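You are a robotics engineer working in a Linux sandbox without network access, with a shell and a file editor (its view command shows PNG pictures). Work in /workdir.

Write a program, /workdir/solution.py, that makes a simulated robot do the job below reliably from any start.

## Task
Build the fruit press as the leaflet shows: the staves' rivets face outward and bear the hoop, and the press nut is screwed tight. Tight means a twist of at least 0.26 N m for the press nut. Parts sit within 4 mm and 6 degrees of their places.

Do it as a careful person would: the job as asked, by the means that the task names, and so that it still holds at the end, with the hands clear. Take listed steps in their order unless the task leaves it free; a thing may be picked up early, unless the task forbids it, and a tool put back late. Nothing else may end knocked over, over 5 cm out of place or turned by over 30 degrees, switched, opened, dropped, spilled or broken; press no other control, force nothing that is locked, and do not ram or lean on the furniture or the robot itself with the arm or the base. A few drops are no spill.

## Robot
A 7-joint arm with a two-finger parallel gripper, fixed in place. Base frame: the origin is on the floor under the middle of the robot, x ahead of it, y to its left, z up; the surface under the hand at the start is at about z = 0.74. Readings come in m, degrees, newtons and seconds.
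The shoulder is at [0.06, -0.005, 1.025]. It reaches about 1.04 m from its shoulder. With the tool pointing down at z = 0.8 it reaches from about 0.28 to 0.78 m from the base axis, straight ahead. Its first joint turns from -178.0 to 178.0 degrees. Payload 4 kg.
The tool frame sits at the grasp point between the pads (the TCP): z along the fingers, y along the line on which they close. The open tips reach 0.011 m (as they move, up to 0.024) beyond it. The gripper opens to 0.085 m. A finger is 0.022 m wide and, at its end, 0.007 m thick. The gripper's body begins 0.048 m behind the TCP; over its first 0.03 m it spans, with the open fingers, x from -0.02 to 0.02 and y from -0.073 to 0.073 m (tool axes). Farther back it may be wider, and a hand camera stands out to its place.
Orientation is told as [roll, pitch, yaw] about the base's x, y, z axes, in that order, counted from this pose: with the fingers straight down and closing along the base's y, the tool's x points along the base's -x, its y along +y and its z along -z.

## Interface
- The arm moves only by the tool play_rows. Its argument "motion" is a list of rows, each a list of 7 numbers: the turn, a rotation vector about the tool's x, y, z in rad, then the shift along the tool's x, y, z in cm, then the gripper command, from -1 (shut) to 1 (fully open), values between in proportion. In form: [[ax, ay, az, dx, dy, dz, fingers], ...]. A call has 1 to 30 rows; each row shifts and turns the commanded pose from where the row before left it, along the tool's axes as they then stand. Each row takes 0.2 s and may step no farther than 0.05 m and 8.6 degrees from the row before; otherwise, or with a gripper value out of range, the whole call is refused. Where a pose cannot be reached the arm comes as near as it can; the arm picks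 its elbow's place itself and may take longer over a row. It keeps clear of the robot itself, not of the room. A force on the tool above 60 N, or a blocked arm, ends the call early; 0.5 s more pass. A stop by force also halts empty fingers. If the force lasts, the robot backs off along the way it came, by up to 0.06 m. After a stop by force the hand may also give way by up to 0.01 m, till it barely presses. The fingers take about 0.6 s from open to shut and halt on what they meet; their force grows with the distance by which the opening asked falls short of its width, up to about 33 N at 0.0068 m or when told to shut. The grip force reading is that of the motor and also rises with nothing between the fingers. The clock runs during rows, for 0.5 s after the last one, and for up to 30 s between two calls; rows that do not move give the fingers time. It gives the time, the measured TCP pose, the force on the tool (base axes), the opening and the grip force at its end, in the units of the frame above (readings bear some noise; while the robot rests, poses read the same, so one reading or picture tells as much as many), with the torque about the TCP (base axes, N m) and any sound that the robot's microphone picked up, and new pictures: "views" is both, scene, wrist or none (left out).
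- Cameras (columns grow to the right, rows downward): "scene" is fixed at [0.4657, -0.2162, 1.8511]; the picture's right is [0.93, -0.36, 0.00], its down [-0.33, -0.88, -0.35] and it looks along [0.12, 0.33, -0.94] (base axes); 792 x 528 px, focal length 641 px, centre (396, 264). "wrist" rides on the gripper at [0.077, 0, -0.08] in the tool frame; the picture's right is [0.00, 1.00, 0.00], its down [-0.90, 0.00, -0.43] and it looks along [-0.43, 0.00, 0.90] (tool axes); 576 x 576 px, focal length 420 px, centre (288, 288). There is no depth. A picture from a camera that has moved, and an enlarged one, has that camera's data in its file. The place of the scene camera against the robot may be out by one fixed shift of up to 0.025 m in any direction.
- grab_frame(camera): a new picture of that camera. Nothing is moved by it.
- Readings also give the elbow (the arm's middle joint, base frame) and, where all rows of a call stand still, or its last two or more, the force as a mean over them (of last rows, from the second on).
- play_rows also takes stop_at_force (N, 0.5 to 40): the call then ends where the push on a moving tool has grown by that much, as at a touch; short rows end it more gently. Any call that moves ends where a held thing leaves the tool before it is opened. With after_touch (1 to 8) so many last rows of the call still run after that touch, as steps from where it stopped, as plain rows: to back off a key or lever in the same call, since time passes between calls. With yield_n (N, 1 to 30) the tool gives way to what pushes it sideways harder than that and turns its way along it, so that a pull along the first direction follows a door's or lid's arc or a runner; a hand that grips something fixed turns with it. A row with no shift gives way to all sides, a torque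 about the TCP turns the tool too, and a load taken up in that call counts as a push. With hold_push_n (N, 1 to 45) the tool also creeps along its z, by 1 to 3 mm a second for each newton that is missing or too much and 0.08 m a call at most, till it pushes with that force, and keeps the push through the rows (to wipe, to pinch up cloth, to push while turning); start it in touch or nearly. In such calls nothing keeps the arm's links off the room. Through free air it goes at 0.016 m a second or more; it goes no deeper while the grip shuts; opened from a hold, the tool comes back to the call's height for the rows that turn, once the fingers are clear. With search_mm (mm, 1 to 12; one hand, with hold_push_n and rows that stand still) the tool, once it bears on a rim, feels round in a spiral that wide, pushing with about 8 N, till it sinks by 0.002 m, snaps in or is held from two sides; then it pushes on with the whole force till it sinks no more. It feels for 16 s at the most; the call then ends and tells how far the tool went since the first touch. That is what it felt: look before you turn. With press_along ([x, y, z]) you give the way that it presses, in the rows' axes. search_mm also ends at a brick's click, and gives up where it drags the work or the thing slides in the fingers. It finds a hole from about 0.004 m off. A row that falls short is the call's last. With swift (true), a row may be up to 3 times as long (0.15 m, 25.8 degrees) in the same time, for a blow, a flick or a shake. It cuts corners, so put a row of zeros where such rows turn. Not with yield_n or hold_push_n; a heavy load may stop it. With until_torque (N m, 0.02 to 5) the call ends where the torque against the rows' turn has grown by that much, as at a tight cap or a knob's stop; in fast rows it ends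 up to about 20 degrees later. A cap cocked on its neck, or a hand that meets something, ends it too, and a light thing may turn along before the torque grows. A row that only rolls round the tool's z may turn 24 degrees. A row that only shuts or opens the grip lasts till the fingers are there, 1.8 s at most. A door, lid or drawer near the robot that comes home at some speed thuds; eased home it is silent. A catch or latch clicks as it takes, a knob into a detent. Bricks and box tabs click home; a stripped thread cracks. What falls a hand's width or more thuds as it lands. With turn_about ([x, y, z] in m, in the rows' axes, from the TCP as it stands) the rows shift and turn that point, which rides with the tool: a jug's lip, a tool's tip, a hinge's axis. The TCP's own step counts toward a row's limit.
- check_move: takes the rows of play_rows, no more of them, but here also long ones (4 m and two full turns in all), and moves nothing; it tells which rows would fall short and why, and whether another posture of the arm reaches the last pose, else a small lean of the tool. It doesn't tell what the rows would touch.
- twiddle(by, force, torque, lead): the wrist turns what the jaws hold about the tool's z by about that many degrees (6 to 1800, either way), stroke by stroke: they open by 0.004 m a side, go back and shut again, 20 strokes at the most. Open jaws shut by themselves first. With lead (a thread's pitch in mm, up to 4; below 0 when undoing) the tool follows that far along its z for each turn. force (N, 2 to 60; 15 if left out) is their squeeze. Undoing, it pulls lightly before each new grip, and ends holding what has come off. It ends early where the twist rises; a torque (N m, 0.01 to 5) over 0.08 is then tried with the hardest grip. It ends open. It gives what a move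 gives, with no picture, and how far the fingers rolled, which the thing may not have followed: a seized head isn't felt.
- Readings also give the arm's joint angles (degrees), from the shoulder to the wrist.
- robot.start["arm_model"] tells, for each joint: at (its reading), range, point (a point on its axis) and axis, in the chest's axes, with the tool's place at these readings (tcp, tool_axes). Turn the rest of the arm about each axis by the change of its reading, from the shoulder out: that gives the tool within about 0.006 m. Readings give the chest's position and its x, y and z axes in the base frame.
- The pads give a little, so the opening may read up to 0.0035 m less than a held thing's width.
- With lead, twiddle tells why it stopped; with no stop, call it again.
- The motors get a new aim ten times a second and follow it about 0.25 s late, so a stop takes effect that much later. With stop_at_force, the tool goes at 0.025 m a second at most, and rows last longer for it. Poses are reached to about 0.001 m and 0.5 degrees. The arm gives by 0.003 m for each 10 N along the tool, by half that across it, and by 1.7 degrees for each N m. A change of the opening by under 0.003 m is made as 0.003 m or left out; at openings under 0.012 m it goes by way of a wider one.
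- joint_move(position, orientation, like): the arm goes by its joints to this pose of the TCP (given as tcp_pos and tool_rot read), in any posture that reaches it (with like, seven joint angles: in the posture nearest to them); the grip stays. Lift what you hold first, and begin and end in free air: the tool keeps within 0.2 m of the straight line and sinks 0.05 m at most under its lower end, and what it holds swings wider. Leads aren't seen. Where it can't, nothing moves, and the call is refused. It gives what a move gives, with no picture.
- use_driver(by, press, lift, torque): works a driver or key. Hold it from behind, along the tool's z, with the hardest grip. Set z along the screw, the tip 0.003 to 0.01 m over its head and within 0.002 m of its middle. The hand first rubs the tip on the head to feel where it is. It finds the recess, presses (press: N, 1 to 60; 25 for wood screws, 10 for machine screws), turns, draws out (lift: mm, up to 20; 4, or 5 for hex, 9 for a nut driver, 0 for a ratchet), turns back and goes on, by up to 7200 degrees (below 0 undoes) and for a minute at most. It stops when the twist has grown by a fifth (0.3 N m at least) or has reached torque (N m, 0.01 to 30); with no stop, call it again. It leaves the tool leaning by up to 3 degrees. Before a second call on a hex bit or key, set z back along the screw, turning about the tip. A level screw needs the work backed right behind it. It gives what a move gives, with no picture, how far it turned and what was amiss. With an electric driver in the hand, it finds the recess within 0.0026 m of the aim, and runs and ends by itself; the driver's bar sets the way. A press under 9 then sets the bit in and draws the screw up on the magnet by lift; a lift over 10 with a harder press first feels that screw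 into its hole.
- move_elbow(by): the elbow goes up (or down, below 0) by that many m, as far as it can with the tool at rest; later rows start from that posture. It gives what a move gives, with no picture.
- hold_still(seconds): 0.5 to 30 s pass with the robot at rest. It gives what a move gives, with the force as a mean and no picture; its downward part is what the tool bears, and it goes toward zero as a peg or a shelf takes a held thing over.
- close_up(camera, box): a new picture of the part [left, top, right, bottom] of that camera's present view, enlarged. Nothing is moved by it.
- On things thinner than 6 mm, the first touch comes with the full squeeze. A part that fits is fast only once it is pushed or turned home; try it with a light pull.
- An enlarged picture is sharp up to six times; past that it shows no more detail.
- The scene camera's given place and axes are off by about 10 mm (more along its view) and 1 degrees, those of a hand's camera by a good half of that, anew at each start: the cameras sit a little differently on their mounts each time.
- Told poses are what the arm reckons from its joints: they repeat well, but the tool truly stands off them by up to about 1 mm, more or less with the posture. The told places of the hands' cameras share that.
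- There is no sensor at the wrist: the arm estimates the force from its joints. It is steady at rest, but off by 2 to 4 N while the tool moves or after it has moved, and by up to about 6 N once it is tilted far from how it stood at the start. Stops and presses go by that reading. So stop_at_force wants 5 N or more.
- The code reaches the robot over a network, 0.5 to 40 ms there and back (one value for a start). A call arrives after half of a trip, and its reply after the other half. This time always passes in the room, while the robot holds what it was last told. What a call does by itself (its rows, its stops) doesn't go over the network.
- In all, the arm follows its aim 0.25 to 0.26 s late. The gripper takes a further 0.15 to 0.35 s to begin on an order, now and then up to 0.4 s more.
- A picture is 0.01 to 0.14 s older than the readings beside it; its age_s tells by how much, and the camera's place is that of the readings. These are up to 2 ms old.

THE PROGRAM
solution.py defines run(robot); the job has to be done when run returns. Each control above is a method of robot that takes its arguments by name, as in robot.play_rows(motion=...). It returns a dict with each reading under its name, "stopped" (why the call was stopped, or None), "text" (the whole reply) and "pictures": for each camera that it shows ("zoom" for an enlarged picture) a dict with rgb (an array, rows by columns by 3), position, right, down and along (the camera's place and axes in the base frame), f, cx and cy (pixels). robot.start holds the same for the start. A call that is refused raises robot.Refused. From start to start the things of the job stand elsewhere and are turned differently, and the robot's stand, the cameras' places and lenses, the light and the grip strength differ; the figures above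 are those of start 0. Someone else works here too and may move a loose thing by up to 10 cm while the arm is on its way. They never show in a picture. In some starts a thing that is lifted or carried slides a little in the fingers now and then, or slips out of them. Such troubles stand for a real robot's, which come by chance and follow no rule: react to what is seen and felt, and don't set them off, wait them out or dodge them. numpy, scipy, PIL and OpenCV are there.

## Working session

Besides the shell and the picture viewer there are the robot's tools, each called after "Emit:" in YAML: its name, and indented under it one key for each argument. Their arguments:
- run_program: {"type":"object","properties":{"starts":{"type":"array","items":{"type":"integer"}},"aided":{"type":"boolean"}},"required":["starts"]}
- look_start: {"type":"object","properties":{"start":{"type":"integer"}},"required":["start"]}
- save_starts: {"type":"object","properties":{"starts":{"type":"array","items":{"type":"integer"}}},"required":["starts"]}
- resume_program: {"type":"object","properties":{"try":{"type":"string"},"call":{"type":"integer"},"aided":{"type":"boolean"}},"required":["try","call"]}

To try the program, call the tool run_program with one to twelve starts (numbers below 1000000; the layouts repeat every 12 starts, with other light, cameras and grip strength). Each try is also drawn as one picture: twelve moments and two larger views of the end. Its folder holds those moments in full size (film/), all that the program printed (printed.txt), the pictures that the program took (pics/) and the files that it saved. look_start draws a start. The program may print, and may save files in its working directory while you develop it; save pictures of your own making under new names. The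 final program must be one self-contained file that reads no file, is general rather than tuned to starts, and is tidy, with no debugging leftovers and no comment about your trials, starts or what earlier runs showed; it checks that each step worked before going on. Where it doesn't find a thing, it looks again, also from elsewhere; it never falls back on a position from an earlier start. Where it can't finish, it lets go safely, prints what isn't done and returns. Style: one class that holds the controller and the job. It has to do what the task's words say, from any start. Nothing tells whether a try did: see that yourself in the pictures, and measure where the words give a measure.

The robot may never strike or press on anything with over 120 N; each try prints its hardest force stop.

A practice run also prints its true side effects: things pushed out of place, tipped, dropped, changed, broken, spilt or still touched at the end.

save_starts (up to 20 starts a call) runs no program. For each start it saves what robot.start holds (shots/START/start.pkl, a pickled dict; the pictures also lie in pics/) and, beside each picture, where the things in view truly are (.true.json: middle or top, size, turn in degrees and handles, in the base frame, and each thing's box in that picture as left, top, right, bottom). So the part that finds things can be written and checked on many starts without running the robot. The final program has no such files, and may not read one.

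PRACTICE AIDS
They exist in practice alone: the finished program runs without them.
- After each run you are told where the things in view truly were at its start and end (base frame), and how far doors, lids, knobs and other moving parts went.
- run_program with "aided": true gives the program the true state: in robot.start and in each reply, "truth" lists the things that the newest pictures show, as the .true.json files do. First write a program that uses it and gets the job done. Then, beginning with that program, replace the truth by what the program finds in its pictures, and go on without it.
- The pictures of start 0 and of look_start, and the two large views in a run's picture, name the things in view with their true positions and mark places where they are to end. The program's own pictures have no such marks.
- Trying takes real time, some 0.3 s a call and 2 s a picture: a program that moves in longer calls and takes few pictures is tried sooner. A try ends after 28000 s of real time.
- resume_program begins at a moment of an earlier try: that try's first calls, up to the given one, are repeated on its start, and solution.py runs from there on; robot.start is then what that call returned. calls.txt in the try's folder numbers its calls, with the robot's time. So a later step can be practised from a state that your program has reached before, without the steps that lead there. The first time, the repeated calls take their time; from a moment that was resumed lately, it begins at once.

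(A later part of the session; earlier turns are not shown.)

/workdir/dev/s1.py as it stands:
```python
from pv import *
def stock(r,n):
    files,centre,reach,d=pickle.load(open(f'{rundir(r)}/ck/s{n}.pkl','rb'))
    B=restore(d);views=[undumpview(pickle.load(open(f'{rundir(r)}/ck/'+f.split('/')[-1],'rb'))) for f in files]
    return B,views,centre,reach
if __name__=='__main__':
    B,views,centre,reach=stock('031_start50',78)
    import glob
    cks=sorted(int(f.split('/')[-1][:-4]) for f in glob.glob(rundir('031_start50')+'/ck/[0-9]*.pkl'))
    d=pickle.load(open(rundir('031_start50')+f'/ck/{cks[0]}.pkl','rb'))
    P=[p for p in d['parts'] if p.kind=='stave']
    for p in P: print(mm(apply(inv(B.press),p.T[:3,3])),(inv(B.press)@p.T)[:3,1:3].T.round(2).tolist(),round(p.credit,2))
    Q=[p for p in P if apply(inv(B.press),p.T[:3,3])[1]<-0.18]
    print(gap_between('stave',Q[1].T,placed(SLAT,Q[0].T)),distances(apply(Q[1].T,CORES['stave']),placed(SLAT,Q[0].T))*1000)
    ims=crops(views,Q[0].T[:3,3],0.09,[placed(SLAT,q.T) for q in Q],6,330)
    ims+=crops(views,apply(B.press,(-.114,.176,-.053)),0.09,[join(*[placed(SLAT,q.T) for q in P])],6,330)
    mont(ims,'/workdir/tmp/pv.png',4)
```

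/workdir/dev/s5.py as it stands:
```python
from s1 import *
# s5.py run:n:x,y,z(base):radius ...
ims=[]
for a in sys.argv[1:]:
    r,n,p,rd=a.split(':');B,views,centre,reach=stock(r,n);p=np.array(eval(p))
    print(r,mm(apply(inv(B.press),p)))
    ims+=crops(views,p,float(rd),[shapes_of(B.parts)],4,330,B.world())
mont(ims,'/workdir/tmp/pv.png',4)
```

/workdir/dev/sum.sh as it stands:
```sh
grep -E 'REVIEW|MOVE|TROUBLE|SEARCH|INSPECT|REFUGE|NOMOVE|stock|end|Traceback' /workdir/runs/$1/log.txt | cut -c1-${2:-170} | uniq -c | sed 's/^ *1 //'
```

View /workdir/tmp/pv.png

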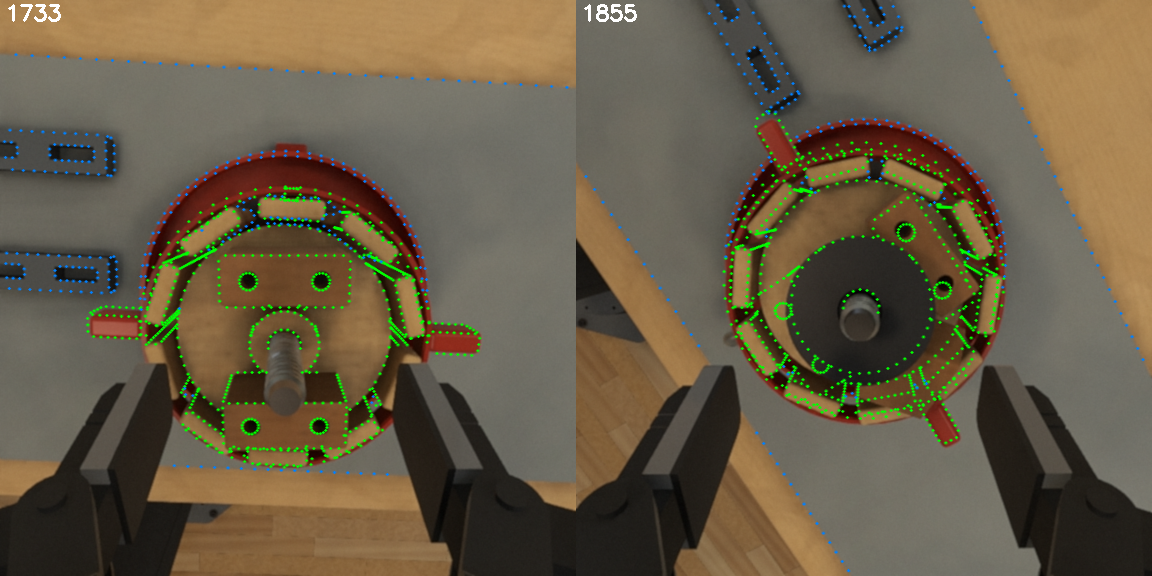

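```bash
cd /workdir && cat src/30_vision.py src/32_search.py; grep -A1 "base drift" runs/0*/log.txt | cut -c1-140
```

```text
# ---------------------------------------------------------------- pictures

def make_view(picture, eye, hand=None, grey=0.0):
    """A picture with its camera's pose; hand holds the solids that ride along in front of the camera."""
    light = np.log(picture['rgb'].astype(np.float32) + 20.0)
    return Record(rgb=picture['rgb'], light=cv2.GaussianBlur(light, (0, 0), 0.7), f=picture['f'], eye=eye,
                  centre=np.array([picture['cx'], picture['cy']]) - 0.5, size=np.array(picture['rgb'].shape[1::-1]),
                  hand=hand or shape(), grey=grey, maps={})


def camera_pose(picture):
    return frame(picture['position'], picture['along'], picture['right'])


def project(view, points):
    local = (np.asarray(points) - view.eye[:3, 3]) @ view.eye[:3, :3]
    depth = np.maximum(local[..., 2], 1e-3)
    return local[..., :2] / depth[..., None] * view.f + view.centre, depth


def rays(view, pixels):
    flat = (np.asarray(pixels, float) - view.centre) / view.f
    return unit(np.concatenate([flat, np.ones(flat.shape[:-1] + (1,))], -1)) @ view.eye[:3, :3].T


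def on_level(view, pixels, z):
    d = rays(view, pixels)
    return view.eye[:3, 3] + d * ((z - view.eye[2, 3]) / np.minimum(d[..., 2], -1e-3))[..., None]


def within(view, pixels, margin=2):
    return ((pixels >= margin) & (pixels <= view.size - 1 - margin)).all(-1)


def zoom_box(view, point, radius):
    """The square of a picture that holds a ball of this radius round the point."""
    pixel, depth = project(view, point)
    half = int(np.clip(radius * view.f / depth, 50, view.size.min() // 2))
    u, v = np.clip(np.round(pixel), half, view.size - half)
    return [int(u - half), int(v - half), int(u + half), int(v + half)]


def sample(image, pixels):
    flat = np.asarray(pixels, np.float32).reshape(-1, 2)
    grid = np.pad(flat, ((0, -len(flat) % 256 or 256), (0, 0))).reshape(-1, 256, 2)
    values = cv2.remap(image, grid, None, cv2.INTER_LINEAR, borderMode=cv2.BORDER_REPLICATE)
    return values.reshape((-1,) + image.shape[2:])[:len(flat)].reshape(np.shape(pixels)[:-1] + image.shape[2:])


def hidden(points, eye, solids, skin=0.5 * MM):
    """Which points have one of the solids, less its outer skin, between them and the eye."""
    out = np.zeros(len(points), bool)
    if not len(points):
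        return out
    d = points - eye
    axis = unit(d.mean(0))
    cone, depth = np.arccos(np.clip(unit(d) @ axis, -1, 1)).max(), np.linalg.norm(d, axis=1).max()

    def in_line(centres, radii):
        far = np.linalg.norm(centres - eye, axis=1)
        off = np.arccos(np.clip((centres - eye) @ axis / far, -1, 1))
        return (far - radii < depth) & ((far < radii) | (off < cone + np.arcsin(np.minimum(radii / far, 1))))

    boxes = solids.boxes[in_line(solids.boxes[:, :3], np.linalg.norm(solids.boxes[:, 12:], axis=1))]
    if len(boxes):
        axes, half = boxes[:, 3:12].reshape(-1, 3, 3), boxes[:, 12:, None] - skin
        start = axes @ (eye - boxes[:, :3])[:, :, None]
        along = axes @ d.T + 1e-12
        a, b = (-half - start) / along, (half - start) / along
        out |= (np.maximum(np.minimum(a, b).max(1), 0) < np.minimum(np.maximum(a, b).min(1), 1)).any(0)
    for drum in solids.drums[in_line(solids.drums[:, :3], np.linalg.norm(solids.drums[:, 6:], axis=1))]:
        start, z, half, radius = eye - drum[:3], drum[3:6], drum[6] - skin, drum[7] - skin
        sz, dz = start @ z, d @ z + 1e-12
        a, b, c = dot(d, d) - dz * dz + 1e-12, d @ start - sz * dz, start @ start - sz * sz - radius * radius
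        root = np.sqrt(np.maximum(b * b - a * c, 0))
        t0, t1 = (-half - sz) / dz, (half - sz) / dz
        enter, leave = np.maximum((-b - root) / a, np.minimum(t0, t1)), np.minimum((-b + root) / a, np.maximum(t0, t1))
        out |= np.maximum(enter, 0) < np.minimum(leave, 1)
    return out


def outline(s, eye):
    """The edge points of a shape that face the eye, their tangents, and the way to an edge's brighter side if known."""
    p, t, n1, n2, rounding = s.wire[:, :3], s.wire[:, 3:6], s.wire[:, 6:9], s.wire[:, 9:12], s.wire[:, 12:]
    look = unit(eye - p)
    f1, f2 = dot(look, n1), dot(look, n2)
    crease = np.minimum(f1, f2) > 0.08
    side = unit(np.cross(t, look))
    side *= np.sign(dot(side, n1 + n2))[:, None]
    bulge = np.where(crease[:, None], unit(n1 + n2), side)
    higher = (n1[:, 2] - n2[:, 2]) * crease
    brighter = (n1 - n2) * (np.sign(higher) * (np.abs(higher) > 0.5))[:, None]
    keep = np.maximum(f1, f2) > 0.12
    points, tangents = [(p + rounding * bulge)[keep]], [t[keep]]
    for rod in s.rods:
        length = np.linalg.norm(rod[3:6] - rod[:3])
        axis, count = (rod[3:6] - rod[:3]) / length, max(2, int(length / (5 * MM)))
        off = eye - rod[:3] - axis * ((eye - rod[:3]) @ axis)
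        if np.linalg.norm(off) > max(1.2 * rod[6], 0.2 * np.linalg.norm(eye - rod[:3])):
            near = rod[6] / np.linalg.norm(off)
            for sign in (-1, 1):
                out = unit(off) * near + sign * np.cross(axis, unit(off)) * np.sqrt(1 - near * near)
                points.append(rod[:3] + rod[6] * out + np.outer((np.arange(count) + 0.5) / count * length, axis))
                tangents.append(np.tile(axis, (count, 1)))
    for ball in s.balls:
        axes = frame(ball[:3], eye - ball[:3], (0.3, 0.5, 0.01))[:3, :3]
        radial = np.array([axes @ bearing(a) for a in np.arange(12) * np.pi / 6])
        points.append(ball[:3] + ball[3] * radial)
        tangents.append(np.cross(axes[:, 2], radial))
    points, tangents = np.concatenate(points), np.concatenate(tangents)
    return points, tangents, np.pad(brighter[keep], ((0, len(points) - keep.sum()), (0, 0)))


def trace(s, view, blockers=None):
    """Where the visible edges of a placed shape lie in a view."""
    eye = view.eye[:3, 3]
    points, tangents, brighter = outline(s, eye)
    pixels, depth = project(view, points)
    keep = within(view, pixels, 4) & (depth > 0.03)
    keep[keep] = ~hidden(points[keep], eye, s)
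    keep[keep] = ~hidden(points[keep], eye, view.hand, -2 * MM)
    if blockers is not None:
        keep[keep] = ~hidden(points[keep], eye, blockers)
    points, pixels, depth = points[keep], pixels[keep], depth[keep]
    along = unit(project(view, points + tangents[keep] * 1e-4)[0] - pixels)
    across = np.c_[-along[:, 1], along[:, 0]]
    sign = np.sign(np.round(dot(project(view, points + brighter[keep] * 1e-3)[0] - pixels, across), 6))
    return Record(points=points, pixels=pixels, along=along, across=across, sign=sign, scale=view.f / depth)


def edge_profiles(view, t, offsets):
    """Edge strength (0 to 1) across each traced point, at offsets given in pixels."""
    span = np.clip(0.8 * MM * t.scale, 1.0, 3.0)[:, None]
    steps = np.r_[offsets[0] - 1, offsets, offsets[-1] + 1]
    centre = t.pixels[:, None] + t.across[:, None] * steps[None, :, None]
    strips = sample(view.light, np.stack([centre + (t.along * span * k)[:, None] for k in (-2, -1, 0, 1, 2)]))
    slopes = strips[:, :, 2:] - strips[:, :, :-2]
    slope = slopes.mean(0)
    grey = slope.mean(-1)
    size = np.sqrt(grey ** 2 + 4 * slope.var(-1)) - 0.5 * slopes.mean(-1).std(0)
    size = np.maximum(size, 0) * np.where(grey * t.sign[:, None] < 0, 0.4, 1.0)
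    return size / (size + 0.06)


def nearest_edges(view, t, reach):
    """For each traced point: how far across it (m) the likeliest edge lies, and how clear that edge is."""
    width = max(2.5, reach * np.median(t.scale))
    offsets = np.arange(-int(width) - 2, int(width) + 3, dtype=float)
    strength = edge_profiles(view, t, offsets)
    middle = strength[:, 1:-1]
    peaks = middle * (middle >= strength[:, :-2]) * (middle > strength[:, 2:])
    best = np.argmax(peaks * np.exp(-0.5 * (offsets[1:-1] / width) ** 2), 1)
    rows = np.arange(len(best))
    left, top, right = (strength[rows, best + k] / (1 - strength[rows, best + k]) for k in range(3))
    fine = np.clip(0.5 * (right - left) / np.maximum(2 * top - left - right, 1e-6), -0.5, 0.5)
    return (offsets[best + 1] + fine) / t.scale, peaks[rows, best]


def ways_across(view, t):
    """The directions in space in which a shift moves each traced point across its edge."""
    return np.c_[t.across, -dot(t.across, (t.pixels - view.centre) / view.f)] @ view.eye[:3, :3].T


def edge_pulls(s, view, reach, blockers=None):
    """Traced points, the world directions in which their edges were found, the distances and the edges' clearness."""
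    t = trace(s, view, blockers)
    if len(t.points) < 3:
        return np.zeros((0, 3)), np.zeros((0, 3)), np.zeros(0), np.zeros(0)
    return t.points, ways_across(view, t), *nearest_edges(view, t, reach)


def robust_solve(J, misses, weights, stiffness, target, scale):
    """Least squares with a pull of each unknown toward its target; misses beyond the scale count less and less."""
    x = np.zeros(J.shape[1])
    for width in (2 * scale, scale, scale, scale):
        w = weights / (1 + ((misses - J @ x) / width) ** 2) ** 2 / scale ** 2
        x = np.linalg.solve((J.T * w) @ J + np.diag(stiffness), J.T @ (w * misses) + stiffness * target)
    return x


def fit(s, T, views, reaches=(3, 2, 1.2, 0.8), blockers=None, give=(0.3, 0.3, 0.3, 0.02, 0.02, 0.02), slack=0.3 * MM):
    """Moves a shape from the pose T till its edges lie on those of the views.

    reaches: how far (mm) each round looks for edges; give: how freely it turns about and shifts along x, y, z;
    slack: how far each camera's place may be out. Returns the pose and the share of the edges that were found."""
    start, found = T, 0.0
    s = only(s, 'wire', 'rods', 'balls', 'boxes', 'drums')
    for reach in reaches:
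        here = placed(s, T)
        pulls = [p for p in (edge_pulls(here, view, reach * MM, blockers) for view in views) if len(p[0])]
        if not pulls:
            return T, 0.0
        points, ways, misses, clear = (np.concatenate(column) for column in zip(*pulls))
        owner = np.repeat(np.arange(len(pulls)), [len(p[0]) for p in pulls])
        shifts = np.zeros((len(points), len(pulls), 3))
        shifts[np.arange(len(points)), owner] = ways
        J = np.c_[np.cross(points - T[:3, 3], ways), ways, shifts.reshape(len(points), -1)]
        back = np.r_[rotvec(start[:3, :3] @ T[:3, :3].T), start[:3, 3] - T[:3, 3], np.zeros(3 * len(pulls))]
        stiffness = np.r_[give, [slack] * 3 * len(pulls)] ** -2.0
        x = robust_solve(J, misses, clear ** 2, stiffness, back, 0.5 * reach * MM)
        T = nudged(T, x[:6])
        found = np.mean(np.minimum(clear / 0.5, 1) * np.exp(-0.5 * ((misses - J @ x) / (0.6 * MM)) ** 2))
    return T, found


def hand_mask(view):
    """True where the hand does not cover the picture."""
    if 'free' not in view.maps:
        grid = np.stack(np.meshgrid(np.arange(3, view.size[0], 6), np.arange(3, view.size[1], 6)), -1)
        covered = hidden(view.eye[:3, 3] + 3.0 * rays(view, grid).reshape(-1, 3), view.eye[:3, 3], view.hand, -2 * MM)
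        covered = cv2.dilate(covered.reshape(grid.shape[:2]).astype(np.uint8), np.ones((3, 3), np.uint8))
        view.maps['free'] = cv2.resize(1 - covered, tuple(view.size), interpolation=cv2.INTER_NEAREST)
    return view.maps['free']


def edge_field(view, blur):
    """Thinned edges as (cos, sin) of twice their normal's angle, weighted by clearness and spread by blur pixels."""
    if 'edges' not in view.maps:
        smooth = cv2.GaussianBlur(view.light, (0, 0), 0.6)
        grey = smooth.mean(2, keepdims=True)
        channels = np.concatenate([grey, 1.15 * (smooth - grey)], 2)
        gx, gy = (cv2.Sobel(channels, cv2.CV_32F, *order, scale=0.25) for order in ((1, 0), (0, 1)))
        field = cv2.GaussianBlur(np.stack([dot(gx, gx) - dot(gy, gy), 2 * dot(gx, gy)], -1), (0, 0), 0.7)
        size = np.sqrt(np.hypot(field[..., 0], field[..., 1]))
        angle = np.arctan2(field[..., 1], field[..., 0]) / 2
        grid = np.stack(np.meshgrid(*[np.arange(n, dtype=np.float32) for n in view.size]), -1)
        step = np.stack([np.cos(angle), np.sin(angle)], -1)
        ridge = (size >= sample(size, grid + step)) & (size > sample(size, grid - step))
        clear = np.maximum(size - 1.5 * np.median(size), 0)
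        weight = ridge * hand_mask(view) * clear / (clear + 0.03) / np.abs(step).max(-1) / (size ** 2 + 1e-9)
        view.maps['edges'] = (field * weight[..., None]).astype(np.float16)
    blur = max(1, round(blur))
    if blur not in view.maps:
        field = cv2.GaussianBlur(view.maps['edges'].astype(np.float32), (0, 0), blur) * np.float32(2.5 * blur)
        view.maps[blur] = field / np.maximum(np.hypot(field[..., :1], field[..., 1:]), 1)
    return view.maps[blur]


def support(view, points, tangents, tolerance):
    """How well an edge of the picture runs through each point along its tangent (0 to 1), and whether it is in view."""
    pixels, depth = project(view, points)
    along = project(view, points + tangents * 1e-3)[0] - pixels
    seen = within(view, pixels) & (sample(hand_mask(view), pixels) > 0)
    if not seen.any():
        return np.zeros(seen.shape), seen
    field = sample(edge_field(view, tolerance * view.f / np.median(depth[seen][::7])), pixels)
    x, y = along[..., 0], along[..., 1]
    agree = np.maximum(field[..., 0] * (y * y - x * x) - field[..., 1] * 2 * x * y, 0) / (x * x + y * y + 1e-12)
    return seen * agree ** 3 / (dot(field, field) + 1e-6), seen


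def rate(s, T, views, twists, tolerance, blockers=None, samples=70):
    """Edge support of a shape at T nudged by each of the twists."""
    here = placed(only(s, 'wire', 'rods', 'balls', 'boxes', 'drums'), T)
    turns = Rotation.from_rotvec(twists[:, :3]).as_matrix().transpose(0, 2, 1)
    total, count = np.zeros(len(twists)), np.full(len(twists), 10.0)
    for view in views:
        eye = view.eye[:3, 3]
        points, tangents, _ = outline(here, eye)
        keep = ~hidden(points, eye, here)
        if blockers is not None:
            keep[keep] = ~hidden(points[keep], eye, blockers)
        keep = np.flatnonzero(keep)[::max(1, keep.sum() // samples)]
        if len(keep):
            moved = (points[keep] - T[:3, 3]) @ turns + T[:3, 3] + twists[:, None, 3:]
            value, seen = support(view, moved, tangents[keep] @ turns, tolerance)
            total, count = total + value.sum(1), count + seen.sum(1)
    return total / count


def twist_grid(rx=(0,), ry=(0,), rz=(0,), x=(0,), y=(0,), z=(0,)):
    return np.stack(np.meshgrid(rx, ry, rz, x, y, z), -1).reshape(-1, 6).astype(float)


def best_of(s, T, views, twists, tolerance, blockers=None):
    batches = (twists[i:i + 4000] for i in range(0, len(twists), 4000))
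    scores = np.concatenate([rate(s, T, views, batch, tolerance, blockers) for batch in batches])
    return nudged(T, twists[np.argmax(scores)]), scores.max()


def steps(limit, step):
    return np.arange(-round(limit / step), round(limit / step) + 1) * step


LEVEL = (1e-5, 1e-5, 0.3, 0.02, 0.02, 0.02)


def find_ring(view, T, radius):
    """The socket ring's pose in one view, up to a tenth of a turn, searched for within a radius of T."""
    coarse = join(rim(98.5, -6, step=14), rim(72, 0, step=14), rim(53.5, 0, step=14))
    shifts = twist_grid(x=steps(radius, 0.004), y=steps(radius, 0.004), z=steps(0.015, 0.015))
    T, _ = best_of(coarse, T, [view], shifts, 0.003)
    toward = unit(view.eye[:3, 3] - T[:3, 3])
    twists = twist_grid(rz=rad(steps(18, 3)), x=steps(0.006, 0.002), y=steps(0.006, 0.002), z=steps(0.024, 0.006))
    twists[:, 3:] += np.outer(twists[:, 5], toward - Z)
    T, _ = best_of(RING, T, [view], twists, 0.0012)
    return fit(RING, T, [view], (2, 1.5, 1.2, 1.0, 0.8, 0.8), give=(0.02, 0.02) + LEVEL[2:], slack=1e-6)


def calibrate(s, T, views, mount, reaches):
    """Finds the camera's true mount on the hand and the level pose T of a shape that all the views show."""
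    for reach in reaches:
        here, rows, misses, weights = placed(s, T), [], [], []
        for i, view in enumerate(views):
            view.eye = view.tool @ mount
            points, ways, miss, clear = edge_pulls(here, view, reach * MM)
            shifts = np.zeros((len(points), len(views), 3))
            shifts[:, i] = ways
            axes = view.eye[:3, :3]
            rows.append(np.c_[np.cross(points - T[:3, 3], ways), ways,
                              -np.cross(points - view.eye[:3, 3], ways) @ axes, -ways @ axes,
                              shifts.reshape(len(points), 3 * len(views))])
            misses.append(miss)
            weights.append(clear ** 2)
        stiffness = np.r_[LEVEL, [0.02] * 3, [0.01] * 3, [0.25 * MM] * 3 * len(views)] ** -2.0
        x = robust_solve(*map(np.concatenate, (rows, misses, weights)), stiffness, 0, 0.5 * reach * MM)
        T, mount = nudged(T, x[:6]), mount @ nudged(np.eye(4), x[6:12])
    for view in views:
        view.eye = view.tool @ mount
        view.maps.clear()
    return T, mount


def rough_mount(views, rings, mount):
    """The mount under which the ring, found in each view alone, comes to lie in one place; and that place."""
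    rows = [np.c_[np.eye(3), -view.eye[:3, :3]] for view in views]
    prior = np.c_[np.zeros((3, 3)), 0.05 * np.eye(3)]
    places = np.concatenate([ring[:3, 3] for ring in rings] + [np.zeros(3)])
    x = np.linalg.lstsq(np.concatenate(rows + [prior]), places, rcond=None)[0]
    yaw = np.angle(sum(np.exp(10j * heading(ring[:3, 0])) for ring in rings)) / 10
    return pose(x[:3]) @ turn(Z, yaw), mount @ shift(*x[3:])

runs/036_start73/log.txt:TROUBLE base drift [0.0, -0.0, 6.0] [-0.6, -0.9, 0.0]
runs/036_start73/log.txt-  stock s2392 6 views; new [('washe', 0.72, [374, 171, -60], 1, 0)] lacking {}
--
runs/036_start74/log.txt:TROUBLE base drift [0.0, 0.0, 3.3] [-5.0, -5.1, -0.0]
runs/036_start74/log.txt-  stock s116 5 views; new [] lacking {'drain tube': 1}
```

```bash
cd /workdir && sh dev/sum.sh 036_start77 175 | grep -vE '^SEARCH|INSPECT' | tail -75
```

```text
  stock s2245 6 views; new [('stave', 0.78, [-51, 58, 2], 0, 0)] lacking {}
MOVE push [31.5, -68.1, -0.0] l40 from [-257.1, 231.5, -64.8]
  stock s2273 6 views; new [('stave', 0.63, [-251, 193, -65], 1, 0)] lacking {}
MOVE stave>rack firm c7.6 w30 g4 l45/45 sure True to [-329.0, 5.0, -3.0] from [-250.8, 193.0, -65.4]
TROUBLE chaos drop stave [-197.7, 114.7, 83.8]
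TROUBLE 2287 RuntimeError('the stave has slipped out of the fingers')
  stock s2305 6 views; new [('stave', 0.73, [-176, 120, -44], 1, 0)] lacking {}
MOVE push [28.5, 16.7, -0.0] l20 from [-176.2, 120.5, -43.9]
  stock s2333 6 views; new [('stave', 0.73, [-165, 121, -44], 1, 0)] lacking {}
MOVE stave>flat rough c4.7 w46 g7 l20/20 sure True to [220.0, -20.0, -42.0] from [-165.0, 121.2, -44.0]
  stock s2367 6 views; new [('stave', 0.72, [233, -35, -43], 0, 0)] lacking {}
MOVE stave>rack firm c3.3 w9 g7 l30/60 sure False to [-385.0, 5.0, -3.0] from [233.1, -35.1, -42.5]
MOVE stave>press firm c2.2 w9 g7 l30/30 sure True to [-58.5, 19.0, 33.0] from [-384.7, 6.4, -3.0]
NOMOVE ['stave'] 23
MOVE push [10.6, 31.2, 0.0] l20 from [-51.1, 58.0, 1.7]
  stock s2461 6 views; new [('stave', 0.76, [-41, 70, 2], 0, 0)] lacking {}
MOVE push [-121.2, -83.2, 0.0] l0 from [-41.4, 70.2, 2.2]
  stock s2490 6 views; new [('stave', 0.75, [-46, 61, -7], 0, 0)] lacking {}
NOMOVE ['stave'] 12
MOVE push [20.0, 46.9, 0.0] l20 from [-46.1, 60.9, -6.5]
  stock s2518 6 views; new [('stave', 0.72, [-37, 68, -5], 1, 0)] lacking {}
NOMOVE ['stave'] 11
MOVE push [27.2, 43.1, 0.0] l20 from [-37.2, 68.2, -4.8]
  stock s2546 6 views; new [('stave', 0.67, [-37, 69, -6], 1, 0)] lacking {}
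NOMOVE ['stave'] 11
MOVE push [-33.0, 1.3, 0.0] l0 from [-36.5, 68.7, -5.8]
  stock s2574 6 views; new [('stave', 0.7, [-52, 58, -6], 1, 0)] lacking {}
NOMOVE ['stave'] 14
MOVE push [-11.2, -10.0, -0.0] l0 from [-51.5, 58.1, -6.5]
  stock s2602 6 views; new [('stave', 0.65, [-52, 57, -6], 1, 0)] lacking {}
NOMOVE ['stave'] 14
MOVE push [-11.0, -10.2, -0.0] l0 from [-52.0, 57.4, -5.7]
  stock s2630 6 views; new [('stave', 0.66, [-54, 56, -6], 1, 0)] lacking {}
NOMOVE ['stave'] 14
MOVE push [-17.5, 72.9, 0.0] l55 from [-53.8, 56.0, -5.5]
  stock s2658 6 views; new [('stave', 0.74, [-47, 60, -6], 0, 0)] lacking {}
NOMOVE ['stave'] 13
MOVE push [19.3, 47.2, 0.0] l20 from [-47.4, 60.3, -5.8]
  stock s2686 6 views; new [('stave', 0.71, [-38, 68, -5], 1, 0)] lacking {}
NOMOVE ['stave'] 13
MOVE push [2.7, 105.0, 0.0] l55 from [-38.0, 67.8, -5.4]
  stock s2714 6 views; new [('stave', 0.62, [-36, 66, -5], 0, 0)] lacking {}
NOMOVE ['stave'] 7
MOVE push [11.1, 17.8, 0.0] l20 from [-35.9, 65.6, -5.2]
  stock s2742 6 views; new [('stave', 0.7, [-37, 68, -6], 1, 0)] lacking {}
NOMOVE ['stave'] 13
MOVE push [-21.0, 0.6, 0.0] l0 from [-37.3, 68.0, -6.2]
  stock s2770 6 views; new [('stave', 0.7, [-51, 58, -6], 0, 0)] lacking {}
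NOMOVE ['stave'] 14
MOVE push [-4.8, -14.2, -0.0] l0 from [-51.2, 57.8, -5.8]
  stock s2798 6 views; new [('stave', 0.67, [-52, 58, -7], 0, 0)] lacking {}
NOMOVE ['stave'] 14
MOVE push [-4.3, -14.4, -0.0] l0 from [-52.3, 57.6, -6.5]
  stock s2826 6 views; new [('stave', 0.67, [-53, 56, -6], 0, 0)] lacking {}
NOMOVE ['stave'] 14
MOVE push [5.9, 20.2, 0.0] l20 from [-53.3, 56.4, -5.6]
  stock s2854 6 views; new [('stave', 0.68, [-44, 62, -6], 0, 0)] lacking {}
NOMOVE ['stave'] 13
MOVE push [-14.9, -1.6, 0.0] l0 from [-44.1, 61.9, -5.7]
  stock s2882 6 views; new [('stave', 0.67, [-52, 58, -6], 0, 0)] lacking {}
NOMOVE ['stave'] 13
MOVE push [15.7, 13.9, 0.0] l40 from [-51.6, 58.0, -5.6]
  stock s2910 6 views; new [('stave', 0.76, [-44, 61, -5], 0, 0)] lacking {}
NOMOVE ['stave'] 13
MOVE push [-20.8, -2.5, 0.0] l0 from [-44.2, 61.3, -5.3]
  stock s2938 6 views; new [('stave', 0.71, [-52, 57, -6], 0, 0)] lacking {}
NOMOVE ['stave'] 13
MOVE push [15.6, 14.1, 0.0] l40 from [-52.3, 57.3, -6.5]
  stock s2966 6 views; new [('stave', 0.74, [-49, 59, -6], 0, 0)] lacking {}
NOMOVE ['stave'] 14
MOVE push [14.8, 2.4, -0.0] l20 from [-49.0, 58.7, -5.6]
  stock s2994 6 views; new [('stave', 0.72, [-49, 58, -6], 0, 0)] lacking {}
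NOMOVE ['stave'] 13
MOVE push [11.6, 9.5, 0.0] l55 from [-49.5, 58.5, -5.9]
CHECKPOINT 3004 end clock 4781.0 real 5407 cpu 1139 rss 587 {'play': 3176, 'hold': 444, 'grab': 437, 'clos': 4}
```

```bash
cd /workdir && sh dev/sum.sh 036_start77 175 | grep -vE '^SEARCH|INSPECT' | grep -n -B12 -m1 -E "\[-5[0-9], [56][0-9], -?[0-9]\]|\[-4[0-9], [56][0-9], -?[0-9]\]"; sh dev/sum.sh 036_start77 175 | grep -vE '^SEARCH|INSPECT' | grep -B6 -A3 -m1 'does not go in'; cd dev; python3 s5.py 036_start77:2245:0.588,-0.321,0.805:0.10 036_start77:2994:0.588,-0.321,0.805:0.10 036_start78:1146:0.412,-0.494,0.81:0.13
```

```text
113-TROUBLE 2106 RuntimeError('the stave has slipped out of the fingers')
114-  stock s2125 6 views; new [('stave', 0.83, [203, -16, -48], 0, 0)] lacking {}
115-MOVE stave>rack firm c3.0 w30 g7 l25/60 sure False to [-161.0, 95.0, -3.0] from [203.1, -16.2, -48.4]
116-TROUBLE 2135 RuntimeError('the stave has slipped out of the fingers')
117-  stock s2153 6 views; new [('stave', 0.73, [100, 58, -15], 0, 0)] lacking {}
118-MOVE stave>rack firm c2.8 w30 g7 l18/60 sure False to [-161.0, 95.0, -3.0] from [99.8, 58.5, -15.0]
119-MOVE stave>press firm c2.1 w9 g7 l15/15 sure True to [0.0, 61.5, 33.0] from [-161.9, 95.5, -3.0]
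120-TROUBLE chaos drop stave [-96.5, 100.9, 182.5]
121-TROUBLE 2200 RuntimeError('the stave has slipped out of the fingers')
122-  stock s2218 6 views; new [('stave', 0.71, [36, 72, 3], 1, 0)] lacking {}
123-MOVE stave>press firm c2.9 w9 g7 l66/15 sure True to [-58.5, 19.0, 33.0] from [36.3, 72.4, 2.8]
124-TROUBLE 2227 RuntimeError('the stave has slipped out of the fingers')
125:  stock s2245 6 views; new [('stave', 0.78, [-51, 58, 2], 0, 0)] lacking {}
MOVE stave>rack firm c2.9 w9 g7 l30/60 sure True to [-385.0, 5.0, -3.0] from [519.2, -99.1, -54.0]
TROUBLE 920 RuntimeError('the stave is not where it was')
  stock s938 6 views; new [('stave', 0.69, [-430, 2, -34], 1, 0)] lacking {}
MOVE stave>flat rough c4.4 w44 g7 l0/0 sure False to [240.0, -20.0, -42.0] from [-135.8, 70.2, -44.2]
  stock s972 6 views; new [('stave', 0.82, [230, -30, -43], 0, 0)] lacking {}
MOVE stave>rack firm c3.0 w9 g7 l30/60 sure False to [-217.0, 95.0, -3.0] from [229.7, -30.1, -42.7]
TROUBLE 1088 RuntimeError('the stave does not go in')
REFUGE rack [-329.0, 95.0, -3.0]
TROUBLE 1196 RuntimeError('the stave does not go in')
REFUGE rack [-385.0, 95.0, -3.0]
036_start77 [-49.0, 63.0, -3.1]
036_start77 [-49.0, 63.0, -3.1]
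036_start78 [48.1, 110.8, 1.1]
```

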